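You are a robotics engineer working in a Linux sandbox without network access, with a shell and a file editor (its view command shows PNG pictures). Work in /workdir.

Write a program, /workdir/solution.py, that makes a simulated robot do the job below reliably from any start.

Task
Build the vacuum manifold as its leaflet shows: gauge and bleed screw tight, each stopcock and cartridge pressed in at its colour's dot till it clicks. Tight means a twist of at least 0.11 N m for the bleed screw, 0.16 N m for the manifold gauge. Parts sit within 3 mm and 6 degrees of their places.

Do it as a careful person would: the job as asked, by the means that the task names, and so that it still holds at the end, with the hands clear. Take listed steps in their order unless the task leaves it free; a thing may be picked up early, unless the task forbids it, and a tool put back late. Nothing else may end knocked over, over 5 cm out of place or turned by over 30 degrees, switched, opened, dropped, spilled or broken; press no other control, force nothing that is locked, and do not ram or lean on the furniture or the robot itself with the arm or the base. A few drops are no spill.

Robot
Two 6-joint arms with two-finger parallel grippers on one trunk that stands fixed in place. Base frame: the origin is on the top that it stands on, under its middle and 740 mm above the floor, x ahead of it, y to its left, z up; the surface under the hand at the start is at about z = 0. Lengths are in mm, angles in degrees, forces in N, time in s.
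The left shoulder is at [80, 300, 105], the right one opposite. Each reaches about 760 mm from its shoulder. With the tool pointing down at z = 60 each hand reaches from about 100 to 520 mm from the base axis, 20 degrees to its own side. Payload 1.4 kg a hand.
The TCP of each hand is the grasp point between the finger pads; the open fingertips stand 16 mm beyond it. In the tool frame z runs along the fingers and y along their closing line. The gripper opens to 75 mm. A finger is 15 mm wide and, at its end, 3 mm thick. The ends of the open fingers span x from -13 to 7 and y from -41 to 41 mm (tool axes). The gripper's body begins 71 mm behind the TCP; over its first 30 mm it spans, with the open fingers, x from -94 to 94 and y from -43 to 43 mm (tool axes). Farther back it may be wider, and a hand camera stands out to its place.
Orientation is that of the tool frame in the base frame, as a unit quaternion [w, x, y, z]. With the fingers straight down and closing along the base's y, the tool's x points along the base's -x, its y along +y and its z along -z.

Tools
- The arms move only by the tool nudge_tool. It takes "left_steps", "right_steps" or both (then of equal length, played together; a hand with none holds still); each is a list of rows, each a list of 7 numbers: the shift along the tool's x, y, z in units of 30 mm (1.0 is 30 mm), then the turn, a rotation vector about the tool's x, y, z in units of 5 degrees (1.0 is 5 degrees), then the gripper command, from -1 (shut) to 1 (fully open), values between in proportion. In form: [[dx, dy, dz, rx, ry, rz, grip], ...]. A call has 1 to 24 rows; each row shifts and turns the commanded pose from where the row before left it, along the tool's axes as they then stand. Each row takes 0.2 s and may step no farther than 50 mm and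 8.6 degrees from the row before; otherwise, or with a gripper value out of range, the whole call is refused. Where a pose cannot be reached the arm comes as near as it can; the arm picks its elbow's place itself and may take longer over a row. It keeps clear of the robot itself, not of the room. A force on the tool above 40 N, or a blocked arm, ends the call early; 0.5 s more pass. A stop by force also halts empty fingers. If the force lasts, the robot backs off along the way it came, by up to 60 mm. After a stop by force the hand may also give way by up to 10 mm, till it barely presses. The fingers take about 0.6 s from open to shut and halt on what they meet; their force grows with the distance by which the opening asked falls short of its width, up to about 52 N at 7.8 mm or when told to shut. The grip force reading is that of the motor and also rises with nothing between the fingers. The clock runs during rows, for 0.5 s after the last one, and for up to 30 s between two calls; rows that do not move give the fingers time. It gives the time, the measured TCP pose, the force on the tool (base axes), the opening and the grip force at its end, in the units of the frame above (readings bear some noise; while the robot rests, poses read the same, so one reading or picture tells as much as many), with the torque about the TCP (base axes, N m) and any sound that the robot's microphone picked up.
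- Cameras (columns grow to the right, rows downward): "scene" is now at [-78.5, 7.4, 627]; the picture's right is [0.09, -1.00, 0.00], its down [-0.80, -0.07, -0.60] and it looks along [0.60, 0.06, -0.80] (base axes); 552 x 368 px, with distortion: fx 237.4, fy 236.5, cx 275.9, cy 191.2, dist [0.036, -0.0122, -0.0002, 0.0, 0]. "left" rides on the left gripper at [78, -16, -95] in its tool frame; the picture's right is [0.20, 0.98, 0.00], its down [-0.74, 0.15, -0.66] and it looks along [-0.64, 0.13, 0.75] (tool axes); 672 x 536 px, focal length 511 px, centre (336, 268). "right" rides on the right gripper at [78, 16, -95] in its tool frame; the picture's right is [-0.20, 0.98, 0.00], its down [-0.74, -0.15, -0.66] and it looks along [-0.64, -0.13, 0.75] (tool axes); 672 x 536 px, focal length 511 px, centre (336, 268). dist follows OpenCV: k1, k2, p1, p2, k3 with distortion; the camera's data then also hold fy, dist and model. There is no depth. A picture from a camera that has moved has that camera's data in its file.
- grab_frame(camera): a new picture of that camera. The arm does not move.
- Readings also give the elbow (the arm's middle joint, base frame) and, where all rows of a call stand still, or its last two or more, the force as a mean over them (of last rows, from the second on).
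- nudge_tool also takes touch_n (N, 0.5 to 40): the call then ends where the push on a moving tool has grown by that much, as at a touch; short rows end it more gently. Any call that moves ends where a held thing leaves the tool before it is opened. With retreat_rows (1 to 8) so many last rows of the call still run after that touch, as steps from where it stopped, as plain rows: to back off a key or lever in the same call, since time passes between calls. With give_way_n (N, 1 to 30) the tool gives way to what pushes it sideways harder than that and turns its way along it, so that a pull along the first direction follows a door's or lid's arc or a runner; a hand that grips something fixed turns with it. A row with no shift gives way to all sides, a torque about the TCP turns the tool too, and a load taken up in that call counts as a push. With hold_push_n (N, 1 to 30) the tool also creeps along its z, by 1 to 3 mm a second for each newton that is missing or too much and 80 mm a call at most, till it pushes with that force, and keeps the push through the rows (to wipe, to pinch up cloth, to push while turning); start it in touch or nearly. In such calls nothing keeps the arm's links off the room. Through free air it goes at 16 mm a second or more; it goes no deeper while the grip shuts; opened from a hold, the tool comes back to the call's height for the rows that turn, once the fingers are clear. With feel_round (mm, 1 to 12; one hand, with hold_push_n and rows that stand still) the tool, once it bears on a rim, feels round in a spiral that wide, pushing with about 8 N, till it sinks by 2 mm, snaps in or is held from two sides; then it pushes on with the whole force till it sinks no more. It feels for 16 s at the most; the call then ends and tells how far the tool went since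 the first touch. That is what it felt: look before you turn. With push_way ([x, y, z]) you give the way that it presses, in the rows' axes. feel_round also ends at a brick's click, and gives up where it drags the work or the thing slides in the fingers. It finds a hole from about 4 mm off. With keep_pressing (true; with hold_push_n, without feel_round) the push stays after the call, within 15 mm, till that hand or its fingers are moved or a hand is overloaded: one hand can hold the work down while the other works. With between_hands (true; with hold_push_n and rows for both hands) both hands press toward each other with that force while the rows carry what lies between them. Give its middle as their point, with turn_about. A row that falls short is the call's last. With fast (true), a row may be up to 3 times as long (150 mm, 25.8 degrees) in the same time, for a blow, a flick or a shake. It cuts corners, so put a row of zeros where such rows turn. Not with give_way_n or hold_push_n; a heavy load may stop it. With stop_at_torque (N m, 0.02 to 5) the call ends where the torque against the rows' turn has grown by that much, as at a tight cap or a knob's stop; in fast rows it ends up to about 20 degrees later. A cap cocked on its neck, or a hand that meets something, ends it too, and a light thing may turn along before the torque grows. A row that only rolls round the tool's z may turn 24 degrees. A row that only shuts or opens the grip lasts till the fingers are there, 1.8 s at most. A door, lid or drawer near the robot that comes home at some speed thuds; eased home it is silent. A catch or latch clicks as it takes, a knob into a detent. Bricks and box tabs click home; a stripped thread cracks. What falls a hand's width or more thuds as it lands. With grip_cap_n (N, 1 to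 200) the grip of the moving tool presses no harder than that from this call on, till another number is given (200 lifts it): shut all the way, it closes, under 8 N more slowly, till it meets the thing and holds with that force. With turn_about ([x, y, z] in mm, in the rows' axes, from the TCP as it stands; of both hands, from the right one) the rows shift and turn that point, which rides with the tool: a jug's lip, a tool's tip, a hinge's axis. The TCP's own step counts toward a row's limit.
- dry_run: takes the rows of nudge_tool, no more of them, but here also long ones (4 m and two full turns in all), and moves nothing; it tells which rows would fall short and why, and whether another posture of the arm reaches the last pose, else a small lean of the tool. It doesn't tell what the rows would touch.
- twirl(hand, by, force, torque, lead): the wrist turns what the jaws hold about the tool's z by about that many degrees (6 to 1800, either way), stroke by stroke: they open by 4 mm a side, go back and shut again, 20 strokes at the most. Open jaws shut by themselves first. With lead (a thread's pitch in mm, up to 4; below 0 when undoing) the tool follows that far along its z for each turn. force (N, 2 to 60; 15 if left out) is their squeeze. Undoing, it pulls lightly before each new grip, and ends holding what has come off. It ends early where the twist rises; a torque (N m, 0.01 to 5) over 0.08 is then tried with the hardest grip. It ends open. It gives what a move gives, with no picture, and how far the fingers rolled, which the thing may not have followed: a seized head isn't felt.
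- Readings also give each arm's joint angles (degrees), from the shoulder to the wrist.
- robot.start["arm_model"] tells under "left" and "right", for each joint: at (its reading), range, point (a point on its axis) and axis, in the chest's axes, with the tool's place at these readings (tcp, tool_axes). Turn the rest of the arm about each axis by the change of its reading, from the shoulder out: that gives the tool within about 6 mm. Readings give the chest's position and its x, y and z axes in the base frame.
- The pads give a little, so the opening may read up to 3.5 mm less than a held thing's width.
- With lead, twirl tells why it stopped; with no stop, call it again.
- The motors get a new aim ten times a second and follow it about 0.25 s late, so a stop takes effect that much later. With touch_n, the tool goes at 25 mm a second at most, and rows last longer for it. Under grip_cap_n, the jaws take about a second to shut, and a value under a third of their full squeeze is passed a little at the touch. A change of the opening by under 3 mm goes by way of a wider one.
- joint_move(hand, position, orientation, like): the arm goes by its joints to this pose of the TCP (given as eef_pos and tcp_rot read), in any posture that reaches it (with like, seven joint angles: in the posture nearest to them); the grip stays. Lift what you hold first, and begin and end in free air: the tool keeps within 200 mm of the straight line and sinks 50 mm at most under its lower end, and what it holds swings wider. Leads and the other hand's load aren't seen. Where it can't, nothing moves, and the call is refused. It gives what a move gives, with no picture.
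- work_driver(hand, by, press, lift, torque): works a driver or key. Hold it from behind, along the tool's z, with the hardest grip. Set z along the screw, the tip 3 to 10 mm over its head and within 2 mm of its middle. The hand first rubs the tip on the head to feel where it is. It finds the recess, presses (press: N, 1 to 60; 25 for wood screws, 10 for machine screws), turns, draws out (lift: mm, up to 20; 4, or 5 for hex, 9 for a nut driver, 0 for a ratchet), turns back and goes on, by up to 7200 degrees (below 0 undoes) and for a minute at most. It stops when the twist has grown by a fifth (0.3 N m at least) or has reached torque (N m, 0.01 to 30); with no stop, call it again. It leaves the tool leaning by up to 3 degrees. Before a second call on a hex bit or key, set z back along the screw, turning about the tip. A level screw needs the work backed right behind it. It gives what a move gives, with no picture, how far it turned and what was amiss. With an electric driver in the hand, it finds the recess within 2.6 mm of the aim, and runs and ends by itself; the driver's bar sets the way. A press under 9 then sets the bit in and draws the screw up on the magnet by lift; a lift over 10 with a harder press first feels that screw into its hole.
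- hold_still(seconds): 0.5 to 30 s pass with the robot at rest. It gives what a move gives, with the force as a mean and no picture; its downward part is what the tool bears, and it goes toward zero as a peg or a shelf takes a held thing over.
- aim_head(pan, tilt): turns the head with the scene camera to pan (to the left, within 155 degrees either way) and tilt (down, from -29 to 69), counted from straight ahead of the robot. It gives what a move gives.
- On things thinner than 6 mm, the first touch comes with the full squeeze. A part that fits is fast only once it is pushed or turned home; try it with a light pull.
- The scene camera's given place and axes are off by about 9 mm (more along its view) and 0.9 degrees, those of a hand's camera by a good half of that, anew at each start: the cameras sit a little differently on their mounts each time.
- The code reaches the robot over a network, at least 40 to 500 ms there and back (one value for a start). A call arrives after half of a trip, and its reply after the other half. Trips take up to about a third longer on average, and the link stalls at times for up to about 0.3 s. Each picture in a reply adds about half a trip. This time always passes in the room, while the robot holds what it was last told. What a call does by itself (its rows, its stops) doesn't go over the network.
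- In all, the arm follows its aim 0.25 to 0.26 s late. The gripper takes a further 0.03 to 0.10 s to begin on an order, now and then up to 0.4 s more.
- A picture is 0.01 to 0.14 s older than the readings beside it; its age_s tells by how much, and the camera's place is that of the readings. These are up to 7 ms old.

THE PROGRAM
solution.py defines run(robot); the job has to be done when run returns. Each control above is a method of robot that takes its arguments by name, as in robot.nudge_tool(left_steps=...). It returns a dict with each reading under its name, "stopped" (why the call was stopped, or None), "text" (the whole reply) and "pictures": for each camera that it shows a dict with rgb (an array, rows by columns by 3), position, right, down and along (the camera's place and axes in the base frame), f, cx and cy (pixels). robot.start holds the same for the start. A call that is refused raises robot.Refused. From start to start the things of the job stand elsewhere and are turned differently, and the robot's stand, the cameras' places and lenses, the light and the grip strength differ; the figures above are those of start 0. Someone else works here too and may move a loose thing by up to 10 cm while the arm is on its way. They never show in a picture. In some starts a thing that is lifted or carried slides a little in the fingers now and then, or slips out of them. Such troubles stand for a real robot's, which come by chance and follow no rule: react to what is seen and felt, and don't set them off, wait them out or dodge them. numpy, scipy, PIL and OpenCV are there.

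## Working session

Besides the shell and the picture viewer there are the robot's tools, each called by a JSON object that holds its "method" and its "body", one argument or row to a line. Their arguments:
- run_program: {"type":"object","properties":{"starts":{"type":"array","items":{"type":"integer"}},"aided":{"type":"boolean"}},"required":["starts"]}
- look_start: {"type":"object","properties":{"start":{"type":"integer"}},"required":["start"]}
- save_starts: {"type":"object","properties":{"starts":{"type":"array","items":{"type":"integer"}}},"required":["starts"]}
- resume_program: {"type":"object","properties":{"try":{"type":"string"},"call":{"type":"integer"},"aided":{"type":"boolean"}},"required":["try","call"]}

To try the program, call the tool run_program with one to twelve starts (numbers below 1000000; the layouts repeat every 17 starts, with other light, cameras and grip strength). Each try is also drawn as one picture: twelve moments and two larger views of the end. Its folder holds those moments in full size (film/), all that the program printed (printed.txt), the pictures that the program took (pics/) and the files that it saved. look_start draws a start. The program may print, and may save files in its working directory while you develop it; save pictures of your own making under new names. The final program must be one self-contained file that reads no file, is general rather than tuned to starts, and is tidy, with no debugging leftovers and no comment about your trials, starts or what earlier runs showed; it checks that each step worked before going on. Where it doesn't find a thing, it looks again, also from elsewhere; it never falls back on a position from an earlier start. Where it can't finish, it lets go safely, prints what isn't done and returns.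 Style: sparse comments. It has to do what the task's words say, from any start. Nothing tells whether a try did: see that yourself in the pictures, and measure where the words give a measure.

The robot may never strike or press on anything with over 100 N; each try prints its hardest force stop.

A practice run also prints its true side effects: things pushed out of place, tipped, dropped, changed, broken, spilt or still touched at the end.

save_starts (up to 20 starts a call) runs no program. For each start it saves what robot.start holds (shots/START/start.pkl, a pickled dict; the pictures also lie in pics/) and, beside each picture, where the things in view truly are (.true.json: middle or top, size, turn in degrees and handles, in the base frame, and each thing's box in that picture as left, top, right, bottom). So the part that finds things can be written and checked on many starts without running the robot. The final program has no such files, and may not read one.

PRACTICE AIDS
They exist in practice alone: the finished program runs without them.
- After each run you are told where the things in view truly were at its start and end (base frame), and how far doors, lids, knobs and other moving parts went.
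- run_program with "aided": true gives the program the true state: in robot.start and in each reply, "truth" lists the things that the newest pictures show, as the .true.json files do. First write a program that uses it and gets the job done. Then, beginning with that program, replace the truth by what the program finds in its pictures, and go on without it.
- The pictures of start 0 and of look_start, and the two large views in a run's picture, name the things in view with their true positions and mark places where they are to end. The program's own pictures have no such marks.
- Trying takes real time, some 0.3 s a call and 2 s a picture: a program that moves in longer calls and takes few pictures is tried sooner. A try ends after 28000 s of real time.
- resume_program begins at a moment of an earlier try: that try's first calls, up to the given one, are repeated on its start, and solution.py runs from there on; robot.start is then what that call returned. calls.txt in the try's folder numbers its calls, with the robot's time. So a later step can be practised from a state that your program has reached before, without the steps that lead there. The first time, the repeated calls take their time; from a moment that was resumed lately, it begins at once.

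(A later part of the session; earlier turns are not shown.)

View /workdir/v/a.png

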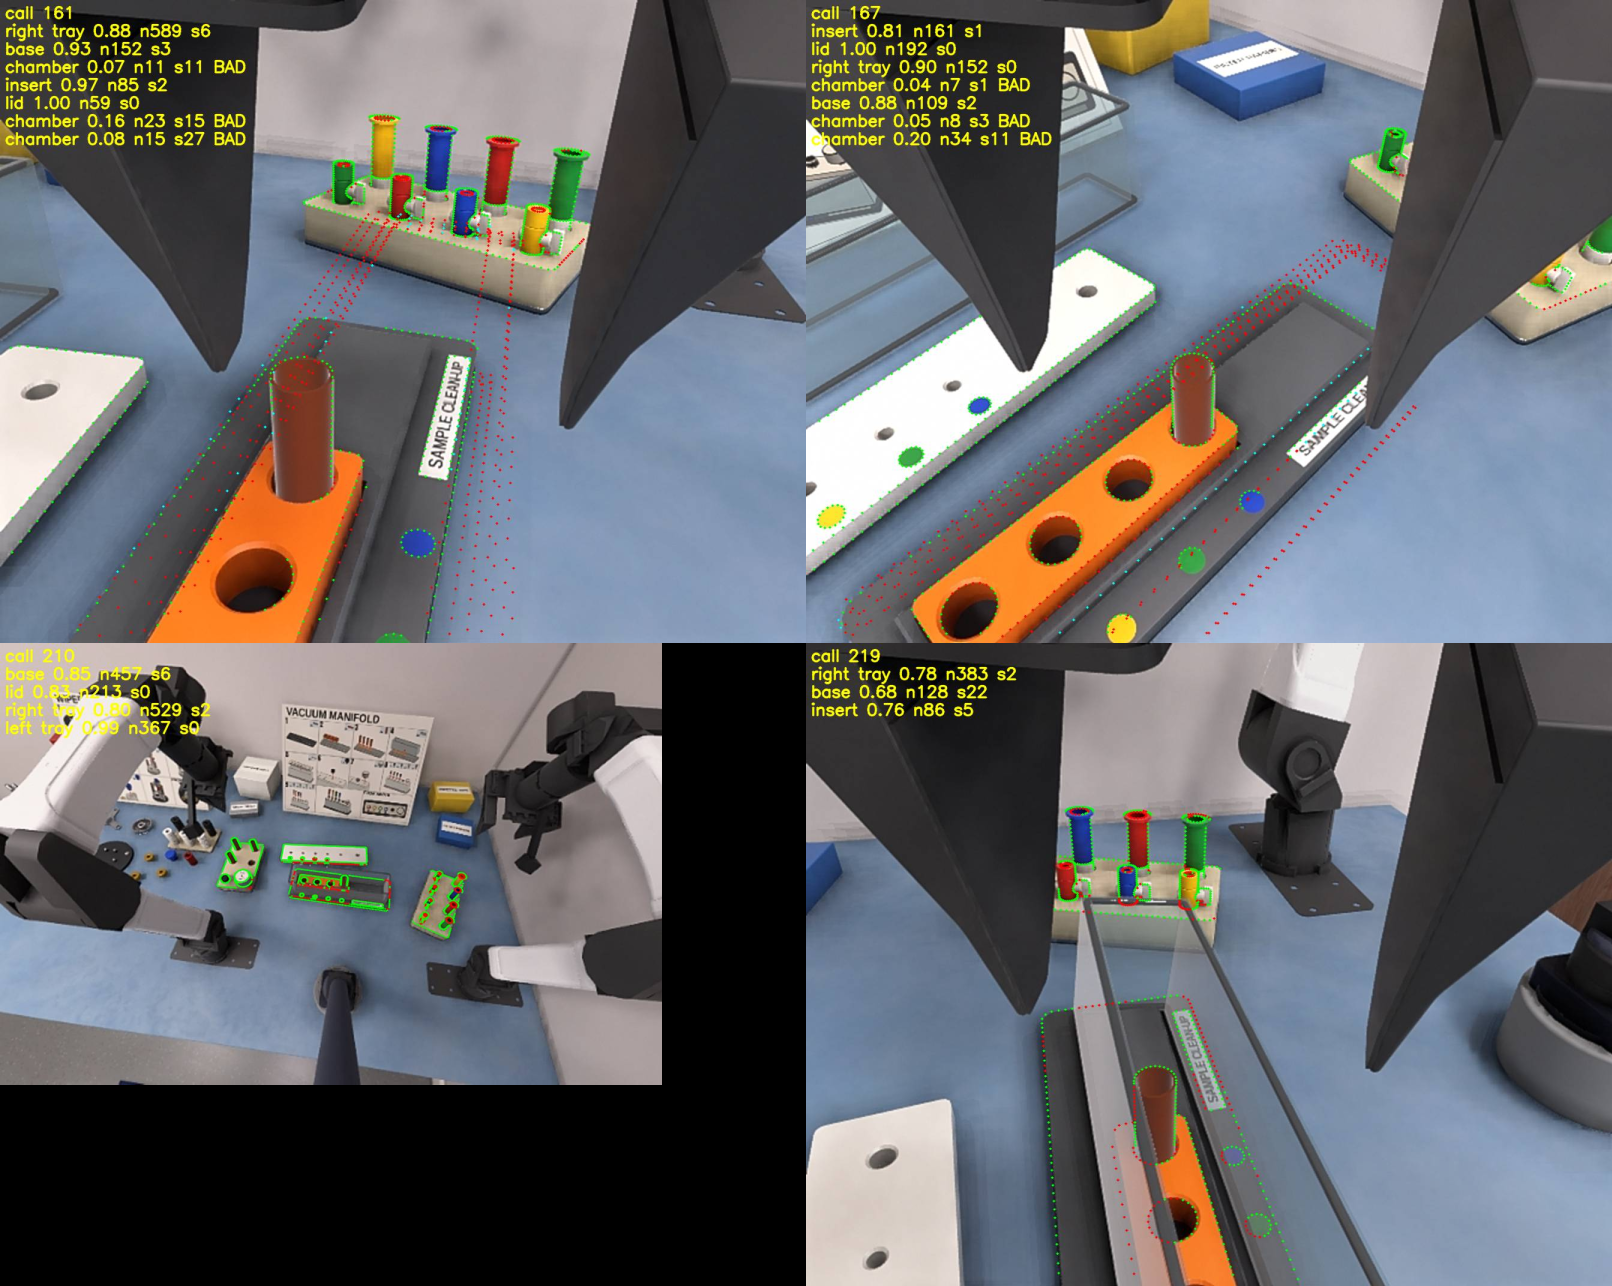

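```bash
cd /workdir; ls; wc -l src/*.py; mkdir -p old/src_6 && cp src/*.py old/src_6/; cat src/a_geo.py src/b_arm.py
```

```text
dev
old
pics
runs
shots
solution.py
src
start0
v
    99 src/a_geo.py
    63 src/b_arm.py
   151 src/c_shapes.py
   158 src/d_parts.py
   278 src/e_vision.py
   206 src/f_world.py
   318 src/g_hand.py
   109 src/h_find.py
   689 src/j_job.py
  2071 total
import contextlib
import copy
import itertools
from collections import namedtuple
from functools import lru_cache

import cv2
import numpy as np
from scipy.linalg import block_diag
from scipy.spatial import ConvexHull
from scipy.spatial.distance import cdist
from scipy.spatial.transform import Rotation

X, Y, Z = np.eye(3)
DEG = np.pi / 180


# ---------------------------------------------------------------- geometry

def unit(v):
    v = np.asarray(v, float)
    return v / np.maximum(np.linalg.norm(v, axis=-1, keepdims=True), 1e-12)


def norm(v):
    return float(np.linalg.norm(v))


def rot(v):
    """Rotation matrix of a rotation vector in degrees."""
    return cv2.Rodrigues(np.asarray(v, float) * DEG)[0]


def rotvec(R):
    return cv2.Rodrigues(R)[0][:, 0] / DEG


def skew(v):
    return np.array([[0, -v[2], v[1]], [v[2], 0, -v[0]], [-v[1], v[0], 0.]])


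def wrap(angle, period=360.):
    return (angle + period / 2) % period - period / 2


class Pose:
    """A place and its axes, or a row of them."""

    def __init__(self, p=(0, 0, 0), R=None):
        self.p = np.asarray(p, float)
        self.R = np.eye(3) if R is None else R

    def __matmul__(self, other):
        if isinstance(other, Pose):
            return Pose((self.R @ other.p[..., None])[..., 0] + self.p, self.R @ other.R)
        return other @ self.R.swapaxes(-1, -2) + (self.p if self.p.ndim == 1 else self.p[:, None])

    def inv(self):
        return Pose(-self.R.T @ self.p, self.R.T)

    def moved(self, d):
        """Shifted by d[:3] and turned by d[3:] about its own origin, in the outer axes."""
        return Pose(self.p + d[:3], rot(d[3:]) @ self.R if len(d) > 3 else self.R)

    def minus(self, other):
        return np.r_[self.p - other.p, rotvec(self.R @ other.R.T)]

    @property
    def yaw(self):
        return np.arctan2(self.R[1, 0], self.R[0, 0]) / DEG

    @property
    def tilt(self):
        return np.arccos(np.clip(self.R[2, 2], -1, 1)) / DEG


def flat(x, y, z=0., yaw=0.):
    return Pose([x, y, z], rot([0, 0, yaw]))


def raised(pose, height):
    return pose.moved(Z * height)


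def shift_twist(r):
    """Maps a small motion about one point to the same motion about a point r from it."""
    A = np.eye(6)
    A[:3, 3:] = -skew(r) * DEG
    return A


def turn_twist(R):
    return np.kron(np.eye(2), R)


def hand_axes(yaw, pitch=0.):
    """Fingers down, leaning by pitch towards the heading yaw; the camera is behind."""
    return rot([0, 0, yaw]) @ rot([0, -pitch, 0]) @ np.diag([-1., 1, -1])


# ---------------------------------------------------------------- kinematics

JOINTS = [0, 1, 3, 4, 5, 6]
BEYOND = np.triu(np.ones((6, 6))) * [0, 1.47, .98, .47, .4, .7]  # kg of the links that each joint bears


class Chain:
    """An arm's joints, from the model that the robot gives."""

    def __init__(self, start, side):
        model = start['arm_model'][side]
        chest = np.array(start['chest position'])
        self.at = np.array(model['at'])[JOINTS]
        self.range = np.array(model['range'])[JOINTS]
        self.points = np.array(model['point'])[JOINTS] + chest
        self.axes = unit(np.array(model['axis'])[JOINTS])
        self.tool = Pose(model['tcp'] + chest, Rotation.from_matrix(np.array(model['tool_axes']).T).as_matrix())
        self.twists = np.array([np.vstack([np.column_stack([skew(axis), np.cross(point, axis)]), np.zeros(4)])
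                                for point, axis in zip(self.points, self.axes)])

    def skeleton(self, q):
        """The joints' points and axes and the tool's pose, for one set of angles or a row of them."""
        angle = np.moveaxis(q - self.at, -1, 0)[..., None, None] * DEG
        twists = self.twists if angle.ndim == 3 else self.twists[:, None]
        links = np.eye(4) + np.sin(angle) * twists + (1 - np.cos(angle)) * (twists @ twists)
        for i in range(1, 6):
            links[i] = links[i - 1] @ links[i]
        R, p = links[..., :3, :3], links[..., :3, 3]
        points, axes = (np.einsum('j...ab,jb->j...a', R, v) for v in (self.points, self.axes))
        return points + p, axes, Pose(p[-1], R[-1]) @ self.tool

    def forward(self, q):
        return self.skeleton(q)[2]

    def jacobian(self, q):
        """The tool's pose and its motion (mm, degrees) for each degree of each joint."""
        points, axes, tool = self.skeleton(q)
        return tool, np.vstack([np.cross(axes, tool.p - points).T * DEG, axes.T])

    def weight_torques(self, q):
        """Rough torques (N m) that the arm's own weight puts on its joints."""
        p, axes, tool = self.skeleton(q)
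        centres = np.array([p[0], *(p[1:4] + p[2:5]) / 2, p[5], tool.p + tool.R @ [-40, 0, -95]])
        lever = np.einsum('jk,k...->j...', BEYOND, centres) - np.einsum('jk,j...->j...', BEYOND, p)
        return .00981 * (lever[..., 0] * axes[..., 1] - lever[..., 1] * axes[..., 0]).T

    def inverse(self, goal, q, margin, offset, forward=None):
        """Joint readings for a pose if the joints lie offset from them, and what is left of the way (mm)."""
        scale = np.array([1, 1, 1, 3.5, 3.5, 3.5])
        for _ in range(40):
            pose, J = self.jacobian(q + offset)
            miss = goal.minus(forward(q) if forward else pose) * scale
            if norm(miss) < .02:
                break
            J = J * scale[:, None]
            step = np.linalg.solve(J.T @ J + .003 * np.eye(6), J.T @ miss)
            step *= min(1, 25 / np.abs(step).max())
            new = np.clip(q + step, self.range[:, 0] + margin, self.range[:, 1] - margin)
            if np.abs(new - q).max() < max(1e-3, norm(miss) / 2000):
                break
            q = new
        return q, norm(miss)
```

```bash
cd /workdir; cat src/c_shapes.py src/d_parts.py
```

```text
# ---------------------------------------------------------------- shapes

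def outline(x, y, lx, ly, r, step):
    """Points and outward normals round a rounded rectangle or a circle."""
    pts, out = [], []
    for k in range(4):
        n, t = rot([0, 0, 90 * k]).T[:2]
        a, b = (lx / 2, ly / 2) if k % 2 == 0 else (ly / 2, lx / 2)
        count = int(round(2 * (b - r) / step))
        for s in (np.arange(count) + .5) / max(count, 1):
            pts.append(n * a + t * (b - r) * (2 * s - 1))
            out.append(n)
        count = max(int(round(1.57 * r / step)), 4 if a == b == r else 2) if r else 0
        for s in (np.arange(count) + .5) / max(count, 1) * np.pi / 2:
            out.append(n * np.cos(s) + t * np.sin(s))
            pts.append(n * (a - r) + t * (b - r) + out[-1] * r)
    return np.array(pts) + [x, y, 0], np.array(out)


class Solid:
    """A convex body between planes, cut to a radius round the z axis if one is given.

    Without a colour it hides nothing; a pane (given by its normal) hides only at a glancing angle.
    """

    def __init__(self, normals, offsets, colour, radius=None, pane=None):
        self.normals, self.offsets = np.array(normals, float), np.array(offsets, float)
        self.colour, self.radius, self.pane = colour, radius, pane

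    def distance(self, pts):
        d = pts @ self.normals.T - self.offsets
        if self.radius:
            d = np.column_stack([d, np.hypot(pts[:, 0], pts[:, 1]) - self.radius])
        return np.minimum(d.max(1), 0) + np.linalg.norm(np.maximum(d, 0), axis=1)

    def hit(self, origin, rays):
        slope = rays @ self.normals.T
        slope[np.abs(slope) < 1e-9] = 1e-9
        t = (self.offsets - self.normals @ origin) / slope
        enter = np.where(slope < 0, t, -np.inf).max(1)
        leave = np.where(slope > 0, t, np.inf).min(1)
        if self.pane is not None:
            leave[(np.abs(rays @ self.pane) > .33) | (leave - enter < 12)] = -np.inf
        if self.radius:
            a = np.maximum((rays[:, :2] ** 2).sum(1), 1e-12)
            b = rays[:, :2] @ origin[:2]
            square = b * b - a * (origin[:2] @ origin[:2] - self.radius ** 2)
            root = np.sqrt(np.maximum(square, 0))
            enter = np.maximum(enter, (-b - root) / a)
            leave = np.where(square > 0, np.minimum(leave, (-b + root) / a), -np.inf)
        return np.where((enter < leave) & (enter > 0), enter, np.inf)


class Shape:
    """The edges of a thing with the colours on their two sides, its solids and points on its skin.

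    An edge point has the normals a and b of the faces that meet there. A rim shows as an outline or
    a crease, a mark is painted on the face a, and a limb is the moving outline of a round side.
    The thing counts as seen where a picture shows the share need of its edges.
    """
    RIM, MARK, LIMB, WIRE = range(4)

    def __init__(self, need=.6):
        self.need = need
        self.edges = {}
        self.solids = []
        self.skin = np.zeros((0, 3))

    def add(self, kind, pts, a, b, inner, outer=None, weight=1., owner=-1, radius=0., crease=0., thick=40.):
        n = len(pts)
        new = dict(kind=kind, weight=weight, owner=owner, radius=radius, crease=crease, thick=thick)
        new = {k: np.full(n, v) for k, v in new.items()}
        for k, v in dict(p=pts, a=a, b=b, inner=inner, outer=(-1, -1, -1) if outer is None else outer).items():
            new[k] = np.broadcast_to(np.asarray(v, float), (n, 3))
        for k, v in new.items():
            self.edges[k] = np.concatenate([self.edges[k], v]) if k in self.edges else v

    def solid(self, solid, skin=()):
        self.solids.append(solid)
        self.skin = np.vstack([self.skin, *skin])
        return len(self.solids) - 1

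    def gap(self, pts):
        return np.min([solid.distance(pts) for solid in self.solids], axis=0)

    def box(self, x, y, lx, ly, z0, z1, colour, step=12., pane=None):
        offsets = [x + lx / 2, y + ly / 2, z1, lx / 2 - x, ly / 2 - y, -z0]
        ring = outline(x, y, lx, ly, 1, step)[0]
        solid = Solid(np.vstack([np.eye(3), -np.eye(3)]), offsets, colour, pane=pane)
        return self.solid(solid, [ring + Z * z0, ring + Z * z1])

    def hull(self, corners, colour):
        hull = ConvexHull(corners)
        planes = np.unique(hull.equations.round(4), axis=0)
        pairs = {tuple(sorted(pair)) for s in hull.simplices for pair in (s[:2], s[1:], s[::2])}
        skin = [np.linspace(corners[i], corners[j], 2 + int(norm(corners[i] - corners[j]) / 14)) for i, j in pairs]
        return self.solid(Solid(planes[:, :3], -planes[:, 3], colour), [np.unique(np.vstack(skin).round(2), axis=0)])

    def slab(self, lx, ly, r, z0, z1, colour, top=1., foot=.5, crease=.5, step=4.):
        own = self.box(0, 0, lx, ly, z0, z1, colour)
        pts, out = outline(0, 0, lx, ly, r, step)
        self.add(self.RIM, pts + Z * z1, Z, out, colour, weight=top, owner=own, crease=crease)
        self.add(self.RIM, pts + Z * z0, -Z, out, colour, weight=foot, owner=own)

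    def block(self, centre, size, colour, step=2.):
        half = np.diag(size) / 2
        own = self.box(*centre[:2], *size[:2], centre[2] - size[2] / 2, centre[2] + size[2] / 2, colour, 3)
        for k, i, j in itertools.product(range(3), (1, -1), (1, -1)):
            a, b, count = i * half[k - 1], j * half[k - 2], int(size[k] / step)
            pts = centre + a + b + np.outer(np.linspace(-1, 1, count + 2)[1:-1], half[k])
            self.add(self.RIM, pts, unit(a), unit(b), colour, owner=own, thick=min(size))

    def drum(self, r, z0, z1, colour, top=1., foot=1., limb=1., step=2., thick=None):
        ring = outline(0, 0, 2 * r, 2 * r, r, 10)[0][::2]
        own = self.solid(Solid([Z, -Z], [z1, -z0], colour, r), [ring + Z * z0, ring + Z * z1])
        common = dict(owner=own, thick=thick or 2 * r)
        pts, out = outline(0, 0, 2 * r, 2 * r, r, step)
        self.add(self.RIM, pts + Z * z1, Z, out, colour, weight=top, **common)
        self.add(self.RIM, pts + Z * z0, -Z, out, colour, weight=foot, **common)
        count = max(1, int((z1 - z0) / step))
        axis = Z * (z0 + (z1 - z0) * (np.arange(count)[:, None] + .5) / count)
        for side in (1, -1):
            self.add(self.LIMB, axis, Z * side, Z, colour, weight=limb, radius=r, **common)

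    def boss(self, r, y0, y1, z, colour):
        """A drum along y, seen from its end y0."""
        out = outline(0, 0, 2 * r, 2 * r, r, 1.5)[1][:, [0, 2, 1]]
        own = self.solid(Solid([-Y, Y, *out], [-y0, y1, *(r + z * out[:, 2])], colour), [out[::3] * r + [0, y0, z]])
        self.add(self.RIM, out * r + [0, y0, z], -Y, out, colour, owner=own)
        for side in (1, -1):
            self.add(self.LIMB, [[0, y, z] for y in np.arange(y0 + 1, y1, 1.5)], Y * side, Z, colour, owner=own, radius=r)
        return out

    def mark(self, x, y, lx, ly, r, z, inner, outer, weight=1., step=2.5, owner=-1):
        pts, out = outline(x, y, lx, ly, r, step)
        self.add(self.MARK, pts + Z * z, Z, out, inner, outer, weight, owner, thick=min(lx, ly))

    def disc(self, x, y, r, z, inner, outer, weight=1., owner=-1):
        self.mark(x, y, 2 * r, 2 * r, r, z, inner, outer, weight, owner=owner)

    def band(self, r, z, below, above, weight=1.):
        pts, out = outline(0, 0, 2 * r, 2 * r, r, 2.)
        self.add(self.MARK, pts + Z * z, out, Z, below, above, weight)

    def wire(self, start, end, outward, inner, outer, count, weight=1.):
        along = unit(end - start)
        b = unit(outward - along * (along @ outward))
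        pts = start + (end - start) * np.linspace(.12, .88, count)[:, None]
        self.add(self.WIRE, pts, np.cross(along, b), b, inner, outer, weight)


# ---------------------------------------------------------------- the parts (origins at the middle of the underside)

TABLE, WALL, WHITE, GREY, BLACK = (95, 120, 150), (195, 188, 176), (232, 230, 224), (75, 76, 78), (38, 38, 40)
ORANGE, BEIGE, AMBER, BRASS, STEEL = (240, 115, 30), (205, 188, 150), (135, 55, 30), (140, 95, 25), (125, 132, 142)
IVORY, DIAL, CORD, PANE = (215, 208, 200), (200, 195, 190), (72, 76, 78), (115, 135, 148)
SHINY = (AMBER, STEEL, IVORY, DIAL)
COLOURS = {'red': (200, 35, 30), 'yellow': (235, 180, 30), 'green': (35, 130, 50), 'blue': (30, 55, 175)}
TONES = {'vial': [AMBER], 'screw': [BLACK, BRASS], 'gauge': [DIAL, STEEL, BRASS]}
PORTS = {colour: 36. * i - 99 for i, colour in enumerate(COLOURS)}
SCREW_PORT, GAUGE_PORT, POCKET = 49., 98., -45.
WELLS = (-54., -18., 18., 54.)


def base_shape():
    s = Shape()
    s.slab(268, 88, 8, 0, 11, GREY, foot=.3, crease=.3)
    for colour, x in PORTS.items():
        s.disc(x, -36.5, 5.2, 11, COLOURS[colour], GREY)
    s.mark(78.1, -36.5, 80.4, 10, 0, 11, WHITE, GREY, step=4)
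    s.box(0, 0, 241, 49, 11, 17, GREY)
    s.mark(POCKET, 0, 137.7, 33.6, 0, 18, BLACK, GREY, .3, 6)
    return s


def insert_shape():
    s = Shape()
    s.slab(136, 32, 4, 0, 18, ORANGE, step=3)
    for x in WELLS:
        s.disc(x, 0, 9.45, 16.6, (120, 40, 15), ORANGE, .5, owner=0)
    return s


def chamber_shape():
    s = Shape(.52)
    for side in (1, -1):
        s.box(0, 27 * side, 250, 4, 0, 74, (120, 120, 120), pane=Y)
        s.box(123 * side, 0, 4, 58, 0, 74, (120, 120, 120), pane=X)
        pts, out = outline(0, 0, 244.8, 52.8, 0, 5)
        for z in (1.85, 71.8):
            s.add(s.LIMB, pts + Z * z, side * np.cross(Z, out), Z, CORD, PANE, radius=1.7, thick=3.4)
    return s


def lid_shape():
    s = Shape()
    s.slab(250, 58, 4, 7, 17, WHITE, foot=.3)
    s.box(0, 0, 241, 49, 0, 7, WHITE)
    for colour, x in PORTS.items():
        s.disc(x, -20.8, 5, 17, COLOURS[colour], WHITE)
    return s


def tray_shape(lx, ly, height):
    s = Shape()
    s.slab(lx, ly, 5, 0, height, BEIGE, foot=0)
    return s


def vial_shape():
    s = Shape(.72)
    s.drum(8.35, 0, 55, AMBER)
    return s


def screw_shape():
    s = Shape()
    s.drum(2.75, 1.2, 9, BRASS, top=0, foot=0, step=1)
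    s.drum(11, 13.7, 23.7, BLACK)
    return s


def gauge_shape():
    s = Shape()
    s.drum(4.75, 1.5, 9, BRASS, top=0, foot=0, step=1)
    s.drum(7.5, 9, 18, BRASS, top=0, foot=0, limb=0)
    s.drum(20.9, 19.5, 40.2, STEEL, top=0, foot=.4, limb=1)
    s.disc(0, 0, 19, 41.3, DIAL, STEEL, .6)
    return s


def stopcock_shape(colour):
    s = Shape(.58)
    s.drum(2.7, 1.5, 21, IVORY, top=0, foot=0, limb=.4)
    s.drum(6.5, 21, 46.6, np.multiply(colour, .8), step=1.5)
    s.disc(0, 0, 3.45, 45.6, np.multiply(colour, .3), colour, .3, owner=1)
    out = s.boss(4.1, -11, -4, 29.6, WHITE)
    joint = out * 4.1 - Y * np.sqrt(6.5 ** 2 - (out[:, :1] * 4.1) ** 2) + Z * 29.6
    s.add(s.MARK, joint, unit(joint * [1, 1, 0]), out, np.multiply(WHITE, .7), np.multiply(colour, .8))
    s.block(np.array([0, -11.4, 28.8]), (2.6, 8.4, 11.7), IVORY)
    return s


def cartridge_shape(colour):
    s = Shape(.5)
    s.drum(2.8, .5, 9, IVORY, top=0, foot=0, limb=.5, step=1.5)
    s.drum(7.6, 10.5, 31, IVORY, top=0, foot=.5, limb=.7)
    s.drum(7.6, 31, 68.9, colour, top=0, foot=0, step=3)
    s.band(7.6, 31, WHITE, colour)
    s.drum(10.35, 68.9, 71, colour, foot=0, limb=0)
    s.disc(0, 0, 6.6, 71, np.multiply(colour, .3), colour, .5)
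    return s


def room_shapes(wall):
    """Where the hands have no business: the leaflet, the next workplace, the wall and the head's pole."""
    shapes = [Shape() for _ in range(4)]
    shapes[0].box(790, 0, 400, 2000, 0, 400, None, 200)
    shapes[1].box(400, wall + 1035, 800, 400, 0, 70, None, 200)
    shapes[2].box(0, wall - 200, 2000, 400, 0, 900, None, 200)
    shapes[3].drum(45, 0, 600, BLACK)
    return shapes


SHAPES = {'base': base_shape(), 'insert': insert_shape(), 'chamber': chamber_shape(), 'lid': lid_shape(),
          'left tray': tray_shape(92, 152, 22), 'right tray': tray_shape(88, 172, 28),
          'vial': vial_shape(), 'screw': screw_shape(), 'gauge': gauge_shape()}
SHAPES.update({f'{name} stopcock': stopcock_shape(colour) for name, colour in COLOURS.items()})
SHAPES.update({f'{name} cartridge': cartridge_shape(colour) for name, colour in COLOURS.items()})

STOCK = {
    'left tray': [('vial', (x, y, 4)) for y in (8, 56) for x in (26, -26)]
    + [('screw', (-26, -56, 13)), ('gauge', (26, -56, 13))],
    'right tray': [(f'{c} stopcock', (-24, 44 * i - 66, 7)) for i, c in enumerate(('yellow', 'blue', 'red', 'green'))]
    + [(f'{c} cartridge', (24, 44 * i - 66, 4)) for i, c in enumerate(('green', 'red', 'blue', 'yellow'))]}

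PAD = np.array([-3., 0, 8])
MOUNTS = {side: Pose([77.8, -15.9 * s, -95], Rotation.from_matrix(
    np.array([[.2028 * s, .9792, 0], [-.7381, .1528 * s, -.6572], [-.6435, .1333 * s, .7537]]).T).as_matrix())
    for side, s in (('left', 1), ('right', -1))}


@lru_cache(None)
def gripper_shape(side, width):
    s = Shape()
    root, far, tip = (-61.9, 3.2, -45), (-9.35, -.07, 14.5), (2.97, .68, 17.63)
    back, kink, shoulder = (4.17, 3.18, 16.88), (4.48, 7.95, -10.95), (4.87, 20.63, -42)
    waist = [(4.5, 8, -11), (-31, 6, -11), (-31, 1, -11), (4.5, 0, -11)]
    for f in (1, -1):
        def at(p):
            return (np.array(p, float) + Y * width / 2) * [1, f, 1]
        for a, b, count, outward in ((far, root, 25, (-1, -f, 0)), (far, tip, 8, (0, -f, .3)), (tip, back, 3, Z),
                                     (back, kink, 14, f * Y), (kink, shoulder, 18, f * Y)):
            s.wire(at(a), at(b), np.array(outward, float), (45, 45, 47), (130, 140, 155), count)
        s.hull(at(waist + [(4, 0, 17), (-9.5, 0, 15), (4, 3, 17), (-9.5, 3, 15)]), BLACK)
        s.hull(at(waist + [(x, y, z) for x in (5, -64) for y in (3, 23) for z in (-47, -70)]), BLACK)
    s.box(-44, 0, 100, 130, -150, -66, BLACK, 25)
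    s.box(78, MOUNTS[side].p[1], 30, 30, -112, -80, None, 25)
    s.box(45, 0, 70, 40, -135, -105, None, 25)
    return s


@lru_cache(None)
def limb_shape(length):
    s = Shape()
    s.drum(34, -25, length + 25, (150, 150, 150))
    return s
```

```bash
cd /workdir; cat src/e_vision.py
```

```text
# ---------------------------------------------------------------- pictures

def shade(rgb):
    return np.log(np.asarray(rgb, np.float32) + 14)


def contrast(d):
    """Shades with brightness counting less than hue."""
    return d - .55 * d.mean(-1, keepdims=True)


def lookup(image, uv):
    shape = uv.shape[:-1]
    uv = uv.reshape(shape[0], -1, 2).astype(np.float32)
    return cv2.remap(image, uv, None, cv2.INTER_LINEAR, borderMode=cv2.BORDER_REPLICATE).reshape(shape + (-1,))


def stated_pose(data):
    axes = np.array([data['right'], data['down'], data['along']]).T
    return Pose(data['position'], Rotation.from_matrix(axes).as_matrix())


class Picture:
    def __init__(self, data, camera, grain=1.):
        self.grain = grain
        self.rgb = np.ascontiguousarray(data['rgb']).astype(np.float32)
        self.camera, self.pose = camera, camera.pose
        self.f = np.array([data['f'], data.get('fy', data['f'])])
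        self.c = np.array([data['cx'], data['cy']]) - .5
        self.dist = np.array(data.get('dist', np.zeros(5)), float)
        self.size = np.array(self.rgb.shape[1::-1])
        self.blurs = {}

    def blurred(self, sigma):
        if sigma not in self.blurs:
            self.blurs[sigma] = contrast(shade(cv2.GaussianBlur(self.rgb, (0, 0), sigma)))
        return self.blurs[sigma]

    def thin_lines(self):
        """A copy that shows nothing but thin dark lines, painted as cords."""
        level = shade(cv2.GaussianBlur(self.rgb, (0, 0), .5)).mean(2)
        dark = np.tanh(cv2.morphologyEx(level, cv2.MORPH_BLACKHAT, np.ones((5, 5), np.uint8)) / .12)
        pic = copy.copy(self)
        pic.rgb, pic.blurs = (PANE + dark[..., None] * np.subtract(CORD, PANE)).astype(np.float32), {}
        return pic

    def project(self, pts):
        c = (np.asarray(pts, float) - self.pose.p) @ self.pose.R
        xy = c[..., :2] / np.maximum(c[..., 2:], 1.)
        r2 = np.minimum((xy ** 2).sum(-1, keepdims=True), 3.)
        return xy * (1 + self.dist[0] * r2 + self.dist[1] * r2 * r2) * self.f + self.c

    def rays(self, uv):
        xy = seen = (np.asarray(uv, float) - self.c) / self.f
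        for _ in range(4):
            r2 = (xy ** 2).sum(-1, keepdims=True)
            xy = seen / (1 + self.dist[0] * r2 + self.dist[1] * r2 * r2)
        return unit(np.concatenate([xy, np.ones_like(xy[..., :1])], -1) @ self.pose.R.T)

    def inside(self, uv, margin=3):
        return ((uv > margin) & (uv < self.size - 1 - margin)).all(-1)

    def flow(self, pts, centre):
        """Pixel motion of the points for a small motion about the centre: n by 2 by 6."""
        uv = self.project(pts)
        shift = np.stack([self.project(pts + .01 * e) - uv for e in np.eye(3)], -1) / .01
        turn = np.stack([np.cross(e, pts - centre) for e in np.eye(3)], -1) * DEG
        return np.concatenate([shift, shift @ turn], -1)


def wall_in(pic):
    """The y at which the blue of the table ends on the right."""
    xs, ys = np.meshgrid(np.arange(0, 500, 8.), np.arange(-370, -560, -2.))
    level = lookup(pic.blurred(.6), pic.project(np.stack([xs, ys, 0 * xs], -1)))
    blue = level[..., 2] - level[..., 0]
    return ys[3 + np.clip(blue[:-6] - blue[6:], 0, .3).mean(1).argmax(), 0]


def facing_edges(shape, pose, eye):
    """The edge points of one shape that show from the eye if nothing hides them, in the outer frame."""
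    e = shape.edges
    eye = pose.inv() @ eye
    p, a, b, kind = e['p'].copy(), e['a'], e['b'].copy(), e['kind']
    limb, rim = kind == Shape.LIMB, kind == Shape.RIM
    tangent = unit(np.cross(a, b))
    to_eye = eye - p[limb]
    to_eye -= a[limb] * (to_eye * a[limb]).sum(1, keepdims=True)
    c = np.minimum(e['radius'][limb] / np.linalg.norm(to_eye, axis=1), .99)[:, None]
    b[limb] = unit(to_eye) * c + np.cross(a[limb], unit(to_eye)) * np.sqrt(1 - c * c)
    p[limb] += b[limb] * e['radius'][limb, None]
    tangent[limb] = a[limb]
    view = unit(eye - p)
    front_a, front_b = (a * view).sum(1), (b * view).sum(1)
    crease = rim & (front_a > 0) & (front_b > 0)
    weight = e['weight'] * np.where(crease, e['crease'] * (np.minimum(front_a, front_b) > .15), 1)
    keep = np.where(rim, np.maximum(front_a, front_b) > 0, (kind != Shape.MARK) | (front_a > .15)) & (weight > 0)
    inner, outer = e['inner'].copy(), e['outer'].copy()
    inner[(rim & (front_a < .05) | limb) & (outer[:, 0] < 0)] *= .8
    outer[crease] = inner[crease] * .7
    outward = np.where((rim & ~crease)[:, None], a + b, b)
    found = dict(pts=pose @ p, tangent=tangent @ pose.R.T, outward=outward @ pose.R.T, inner=inner, outer=outer,
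                 weight=weight, owner=e['owner'], thick=e['thick'], shiny=(e['inner'][:, None] == SHINY).all(2).any(1))
    return {k: v[keep] for k, v in found.items()}


class Edges:
    """The edge points that a picture should show of some (shape, pose) pairs among the others."""

    def __init__(self, pic, members, others, limit=None):
        eye = pic.pose.p
        parts = [facing_edges(shape, pose, eye) for shape, pose in members]
        self.member = np.concatenate([np.full(len(part['pts']), i) for i, part in enumerate(parts)])
        for key in parts[0]:
            setattr(self, key, np.concatenate([part[key] for part in parts]))
        self.uv = pic.project(self.pts)
        normal = unit(pic.project(self.pts + .1 * self.tangent) - self.uv)[:, ::-1] * [1, -1]
        self.normal = normal * np.sign(((pic.project(self.pts + .1 * self.outward) - self.uv) * normal).sum(1))[:, None]
        self.reach = np.linalg.norm(self.pts - eye, axis=1)
        self.keep(pic.inside(self.uv, 5) & ((self.pts - eye) @ pic.pose.R[:, 2] > 30))
        rays = pic.rays(np.vstack([self.uv + s * self.normal for s in (0, 3, -3)]))
        hidden, nearest = np.zeros(self.n, bool), np.full(self.n, np.inf)
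        ground = eye - rays[self.n:2 * self.n] * eye[2] / np.minimum(rays[self.n:2 * self.n, 2:], -1e-3)
        behind = np.where((ground[:, :1] < 620) & (ground[:, 1:2] > -500), TABLE, WALL).astype(float)
        for m, (shape, pose) in enumerate(members + others):
            origin, local = pose.inv() @ eye, rays @ pose.R
            own = self.member == m
            for i, solid in enumerate(shape.solids):
                if solid.colour is not None:
                    t = np.where(own & (self.owner == i), np.inf, solid.hit(origin, local).reshape(3, -1))
                    hidden |= np.where(own, t[0] < self.reach - 1.5, (t[0] < self.reach - 2) | (t.min(0) < self.reach - 6))
                    behind[t[1] < nearest] = solid.colour
                    nearest = np.minimum(nearest, t[1])
        step = contrast(shade(self.inner) - shade(np.where(self.outer[:, :1] < 0, behind, self.outer)))
        self.hue_only = np.clip(2.5 * np.linalg.norm(step - step.mean(1, keepdims=True), axis=1) - 1, 0, .8)
        self.step = step - self.hue_only[:, None] * step.mean(1, keepdims=True)
        self.half = self.thick / 2 * pic.f[0] / self.reach
        shadowed = (behind == BLACK).all(1) & (nearest < self.reach + 20) & (self.outer[:, 0] < 0)
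        self.keep(~hidden & ~shadowed & (self.shiny | (np.linalg.norm(step, axis=1) > .13)))
        if limit and self.n > limit:
            self.keep(np.linspace(0, self.n - 1, limit).astype(int))

    def keep(self, which):
        for key, value in list(vars(self).items()):
            if isinstance(value, np.ndarray):
                setattr(self, key, value[which])
        self.n = len(self.pts)

    def match(self, inside, outside):
        """How well the shades across each edge agree with what is expected there, from 0 to 1."""
        size = np.linalg.norm(self.step, axis=1)[:, None].astype(np.float32) + 1e-6
        seen = inside - outside
        square, total = np.einsum('ngk,ngk->ng', seen, seen), seen[..., 0] + seen[..., 1] + seen[..., 2]
        keep = 1 - self.hue_only[:, None].astype(np.float32)
        step = (self.step - self.hue_only[:, None] * self.step.mean(1, keepdims=True)).astype(np.float32)
        along = np.maximum(np.einsum('ngk,nk->ng', seen, step) / size, 0)
        cos = along / (np.sqrt(np.maximum(square - (1 - keep * keep) * total * total / 3, 0)) + .02)
        quality = cos * cos * cos * np.tanh(along / (.3 * size + .03))
        quality[self.shiny] = .6 * np.tanh(square[self.shiny] / .1 ** 2) + .3 * quality[self.shiny]
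        return quality

    def score(self, pic, shifts, scale):
        """Mean agreement for each of many guesses; shifts is points by guesses by 2."""
        image = pic.blurred(scale * .6)
        uv = self.uv[:, None] + shifts
        inward = (self.normal * np.minimum(scale, self.half)[:, None])[:, None]
        score = self.match(lookup(image, uv - inward), lookup(image, uv + self.normal[:, None] * scale))
        return self.weight @ np.where(pic.inside(uv), score, .15) / self.weight.sum()

    def profiles(self, pic, span):
        """Offset along its normal and quality of each candidate edge near each point."""
        s = np.arange(-2 * span - 4, 2 * span + 5) / 2
        uv = self.uv[:, None] + s[None, :, None] * self.normal[:, None]
        side = self.normal[:, None, ::-1] * [1, -1]
        rgb = sum(lookup(pic.rgb, uv + k * side) for k in (-1, 0, 1)) / 3
        level = contrast(shade(rgb))
        quality = self.match(level[:, 1:-7], level[:, 7:-1])
        strength = np.linalg.norm(rgb[:, 1:-5] - rgb[:, 5:-1], axis=-1)
        left, mid, right = strength[:, :-2], strength[:, 1:-1], strength[:, 2:]
        peak = (mid >= left) & (mid > right)
        offset = s[4:-4] + .25 * (left - right) / np.where(peak, left - 2 * mid + right, -1)
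        return np.where(peak, offset, 0), np.where(peak, quality, 0)


def search(pic, edges, centre, cov, rng):
    """The small motion that brings the edges onto the picture, sought over the whole spread cov."""
    root = np.linalg.cholesky(cov)
    basis = pic.flow(edges.pts, centre) @ root
    _, sizes, axes = np.linalg.svd(basis.reshape(-1, 6) / np.sqrt(edges.n), full_matrices=False)
    basis = (basis @ axes.T).astype(np.float32)
    guesses, spread = np.zeros((1, 6)), np.full(6, 1.3)
    for i, scale in enumerate([s for s in (8, 4.5, 2.5) if sizes[0] > .8 * s] + [1.5]):
        for count in (3000, 700) if i == 0 and scale > 4 else (500, 300):
            tries = guesses[rng.integers(len(guesses), size=count)] + rng.normal(size=(count, 6)) * spread
            tries[:len(guesses)] = guesses
            shifts = (basis @ tries.T.astype(np.float32)).transpose(0, 2, 1)
            guesses = tries[np.argsort(.002 * (tries ** 2).sum(1) - edges.score(pic, shifts, scale))[:12]]
            spread = np.minimum(.6 * scale / np.maximum(sizes, 1e-6), .6)
    return root @ axes.T @ guesses[0]


def hunt(pic, members, others, middle, half, yaws, step):
    """Likely places on the table, best first, for (shape, pose) pairs; each yaw stands for 30 degrees."""
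    size = max(np.linalg.norm((pose @ shape.skin)[:, :2], axis=1).max() for shape, pose in members)
    cells = np.ceil(np.divide(half, 70)).astype(int)
    spans = [(np.arange(n) - (n - 1) / 2) * 2 * h / n for h, n in zip(half, cells)]
    extent = [*np.divide(half, cells), 15.]
    counts = [int(2 * extent[0] / step) + 1, int(2 * extent[1] / step) + 1, int(30 * DEG * size / step / 1.3) + 1]
    grid = np.array(list(itertools.product(*((np.arange(n) - (n - 1) / 2) * 2 * e / n for e, n in zip(extent, counts)))))
    turn, shift = np.exp(1j * DEG * grid[:, 2]), grid[:, 0] + 1j * grid[:, 1]
    found = []
    for dx, dy, yaw in itertools.product(*spans, yaws):
        x, y = middle[0] + dx, middle[1] + dy
        edges = Edges(pic, [(shape, flat(x, y, 0, yaw) @ pose) for shape, pose in members], others, 64)
        if edges.n < 20:
            continue
        plan = np.outer(edges.pts[:, 0] - x + 1j * (edges.pts[:, 1] - y), turn) + shift
        pts = np.stack([plan.real + x, plan.imag + y, np.broadcast_to(edges.pts[:, 2:], plan.shape)], -1)
        scale = min((1.5, 2.5, 4.5, 8), key=lambda s: abs(s - .8 * step * pic.f[0] / edges.reach.mean()))
        scores = edges.score(pic, pic.project(pts) - edges.uv[:, None], scale)
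        gx, gy, gyaw = grid[scores.argmax()]
        found.append((scores.max(), flat(x + gx, y + gy, 0, yaw + gyaw)))
    return [pose for _, pose in sorted(found, key=lambda pair: -pair[0])]


def best_fit(pic, members, others, cov, rng):
    """Fits (shape, pose) pairs as one rigid thing to a picture, near where they are expected."""
    cov = cov + 1e-6 * np.eye(6)
    origin, edges = members[0][1], Edges(pic, members, others, 160)
    starts = [np.zeros(6)]
    if edges.n >= 12:
        starts.append(search(pic, edges, origin.p, cov, rng))
        if np.abs(pic.flow(edges.pts, origin.p) @ starts[1]).max() < 1.5:
            del starts[0]
    return max((Fit(pic, members, others, cov, start) for start in starts), key=lambda fit: fit.share - .004 * fit.surprise)


class Fit:
    """Draws the edges of the members onto those in the picture, beginning with a given motion."""

    def __init__(self, pic, members, others, cov, motion):
        self.origin, self.motion = members[0][1], motion
        self.share, self.count, self.surprise = 0., 0, 0.
        prior = np.linalg.inv(cov)
        for span, sigmas in ((7, (2.5, 2, 1.5, 1.2)), (4, (1.5, 1.1, .8, .7, .7))):
            change = self.pose @ self.origin.inv()
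            self.edges = Edges(pic, [(shape, change @ pose) for shape, pose in members], others)
            if self.edges.n < 12:
                self.share = 0.
                return
            self.refine(pic, prior, span, sigmas)
        self.surprise = float(self.motion @ prior @ self.motion)

    @property
    def pose(self):
        return self.origin.moved(self.motion)

    def refine(self, pic, prior, span, sigmas):
        edges = self.edges
        offset, quality = edges.profiles(pic, span)
        J = np.einsum('nk,nkj->nj', edges.normal, pic.flow(edges.pts, self.pose.p))
        step, rows = np.zeros(6), np.arange(edges.n)
        for sigma in sigmas:
            chance = quality * np.exp(-((offset - (J @ step)[:, None]) / sigma) ** 2 / 3)
            best = chance.argmax(1)
            self.offsets, sure = offset[rows, best], chance[rows, best]
            w = edges.weight * sure / (sure + .08)
            self.weights = w = w / np.sqrt(1 + w.sum() / 40) / .6 ** 2
            self.info, pull = J.T @ (w[:, None] * J), J.T @ (w * self.offsets)
            step = np.linalg.solve(self.info + prior, pull - prior @ self.motion)
        self.pull = pull + self.info @ self.motion
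        self.motion = self.pose.moved(step).minus(self.origin)
        self.seen = sure > .2
        self.share, self.count = float(edges.weight @ self.seen / edges.weight.sum()), int(self.seen.sum())
        ways = unit(J[:, :2]) * np.sqrt(edges.weight)[:, None]
        found, due = (v.T @ v + 1.5 * np.eye(2) for v in (ways[self.seen], ways))
        self.share = min(self.share, 1.4 * np.linalg.eigvals(np.linalg.solve(due, found)).real.min())
```

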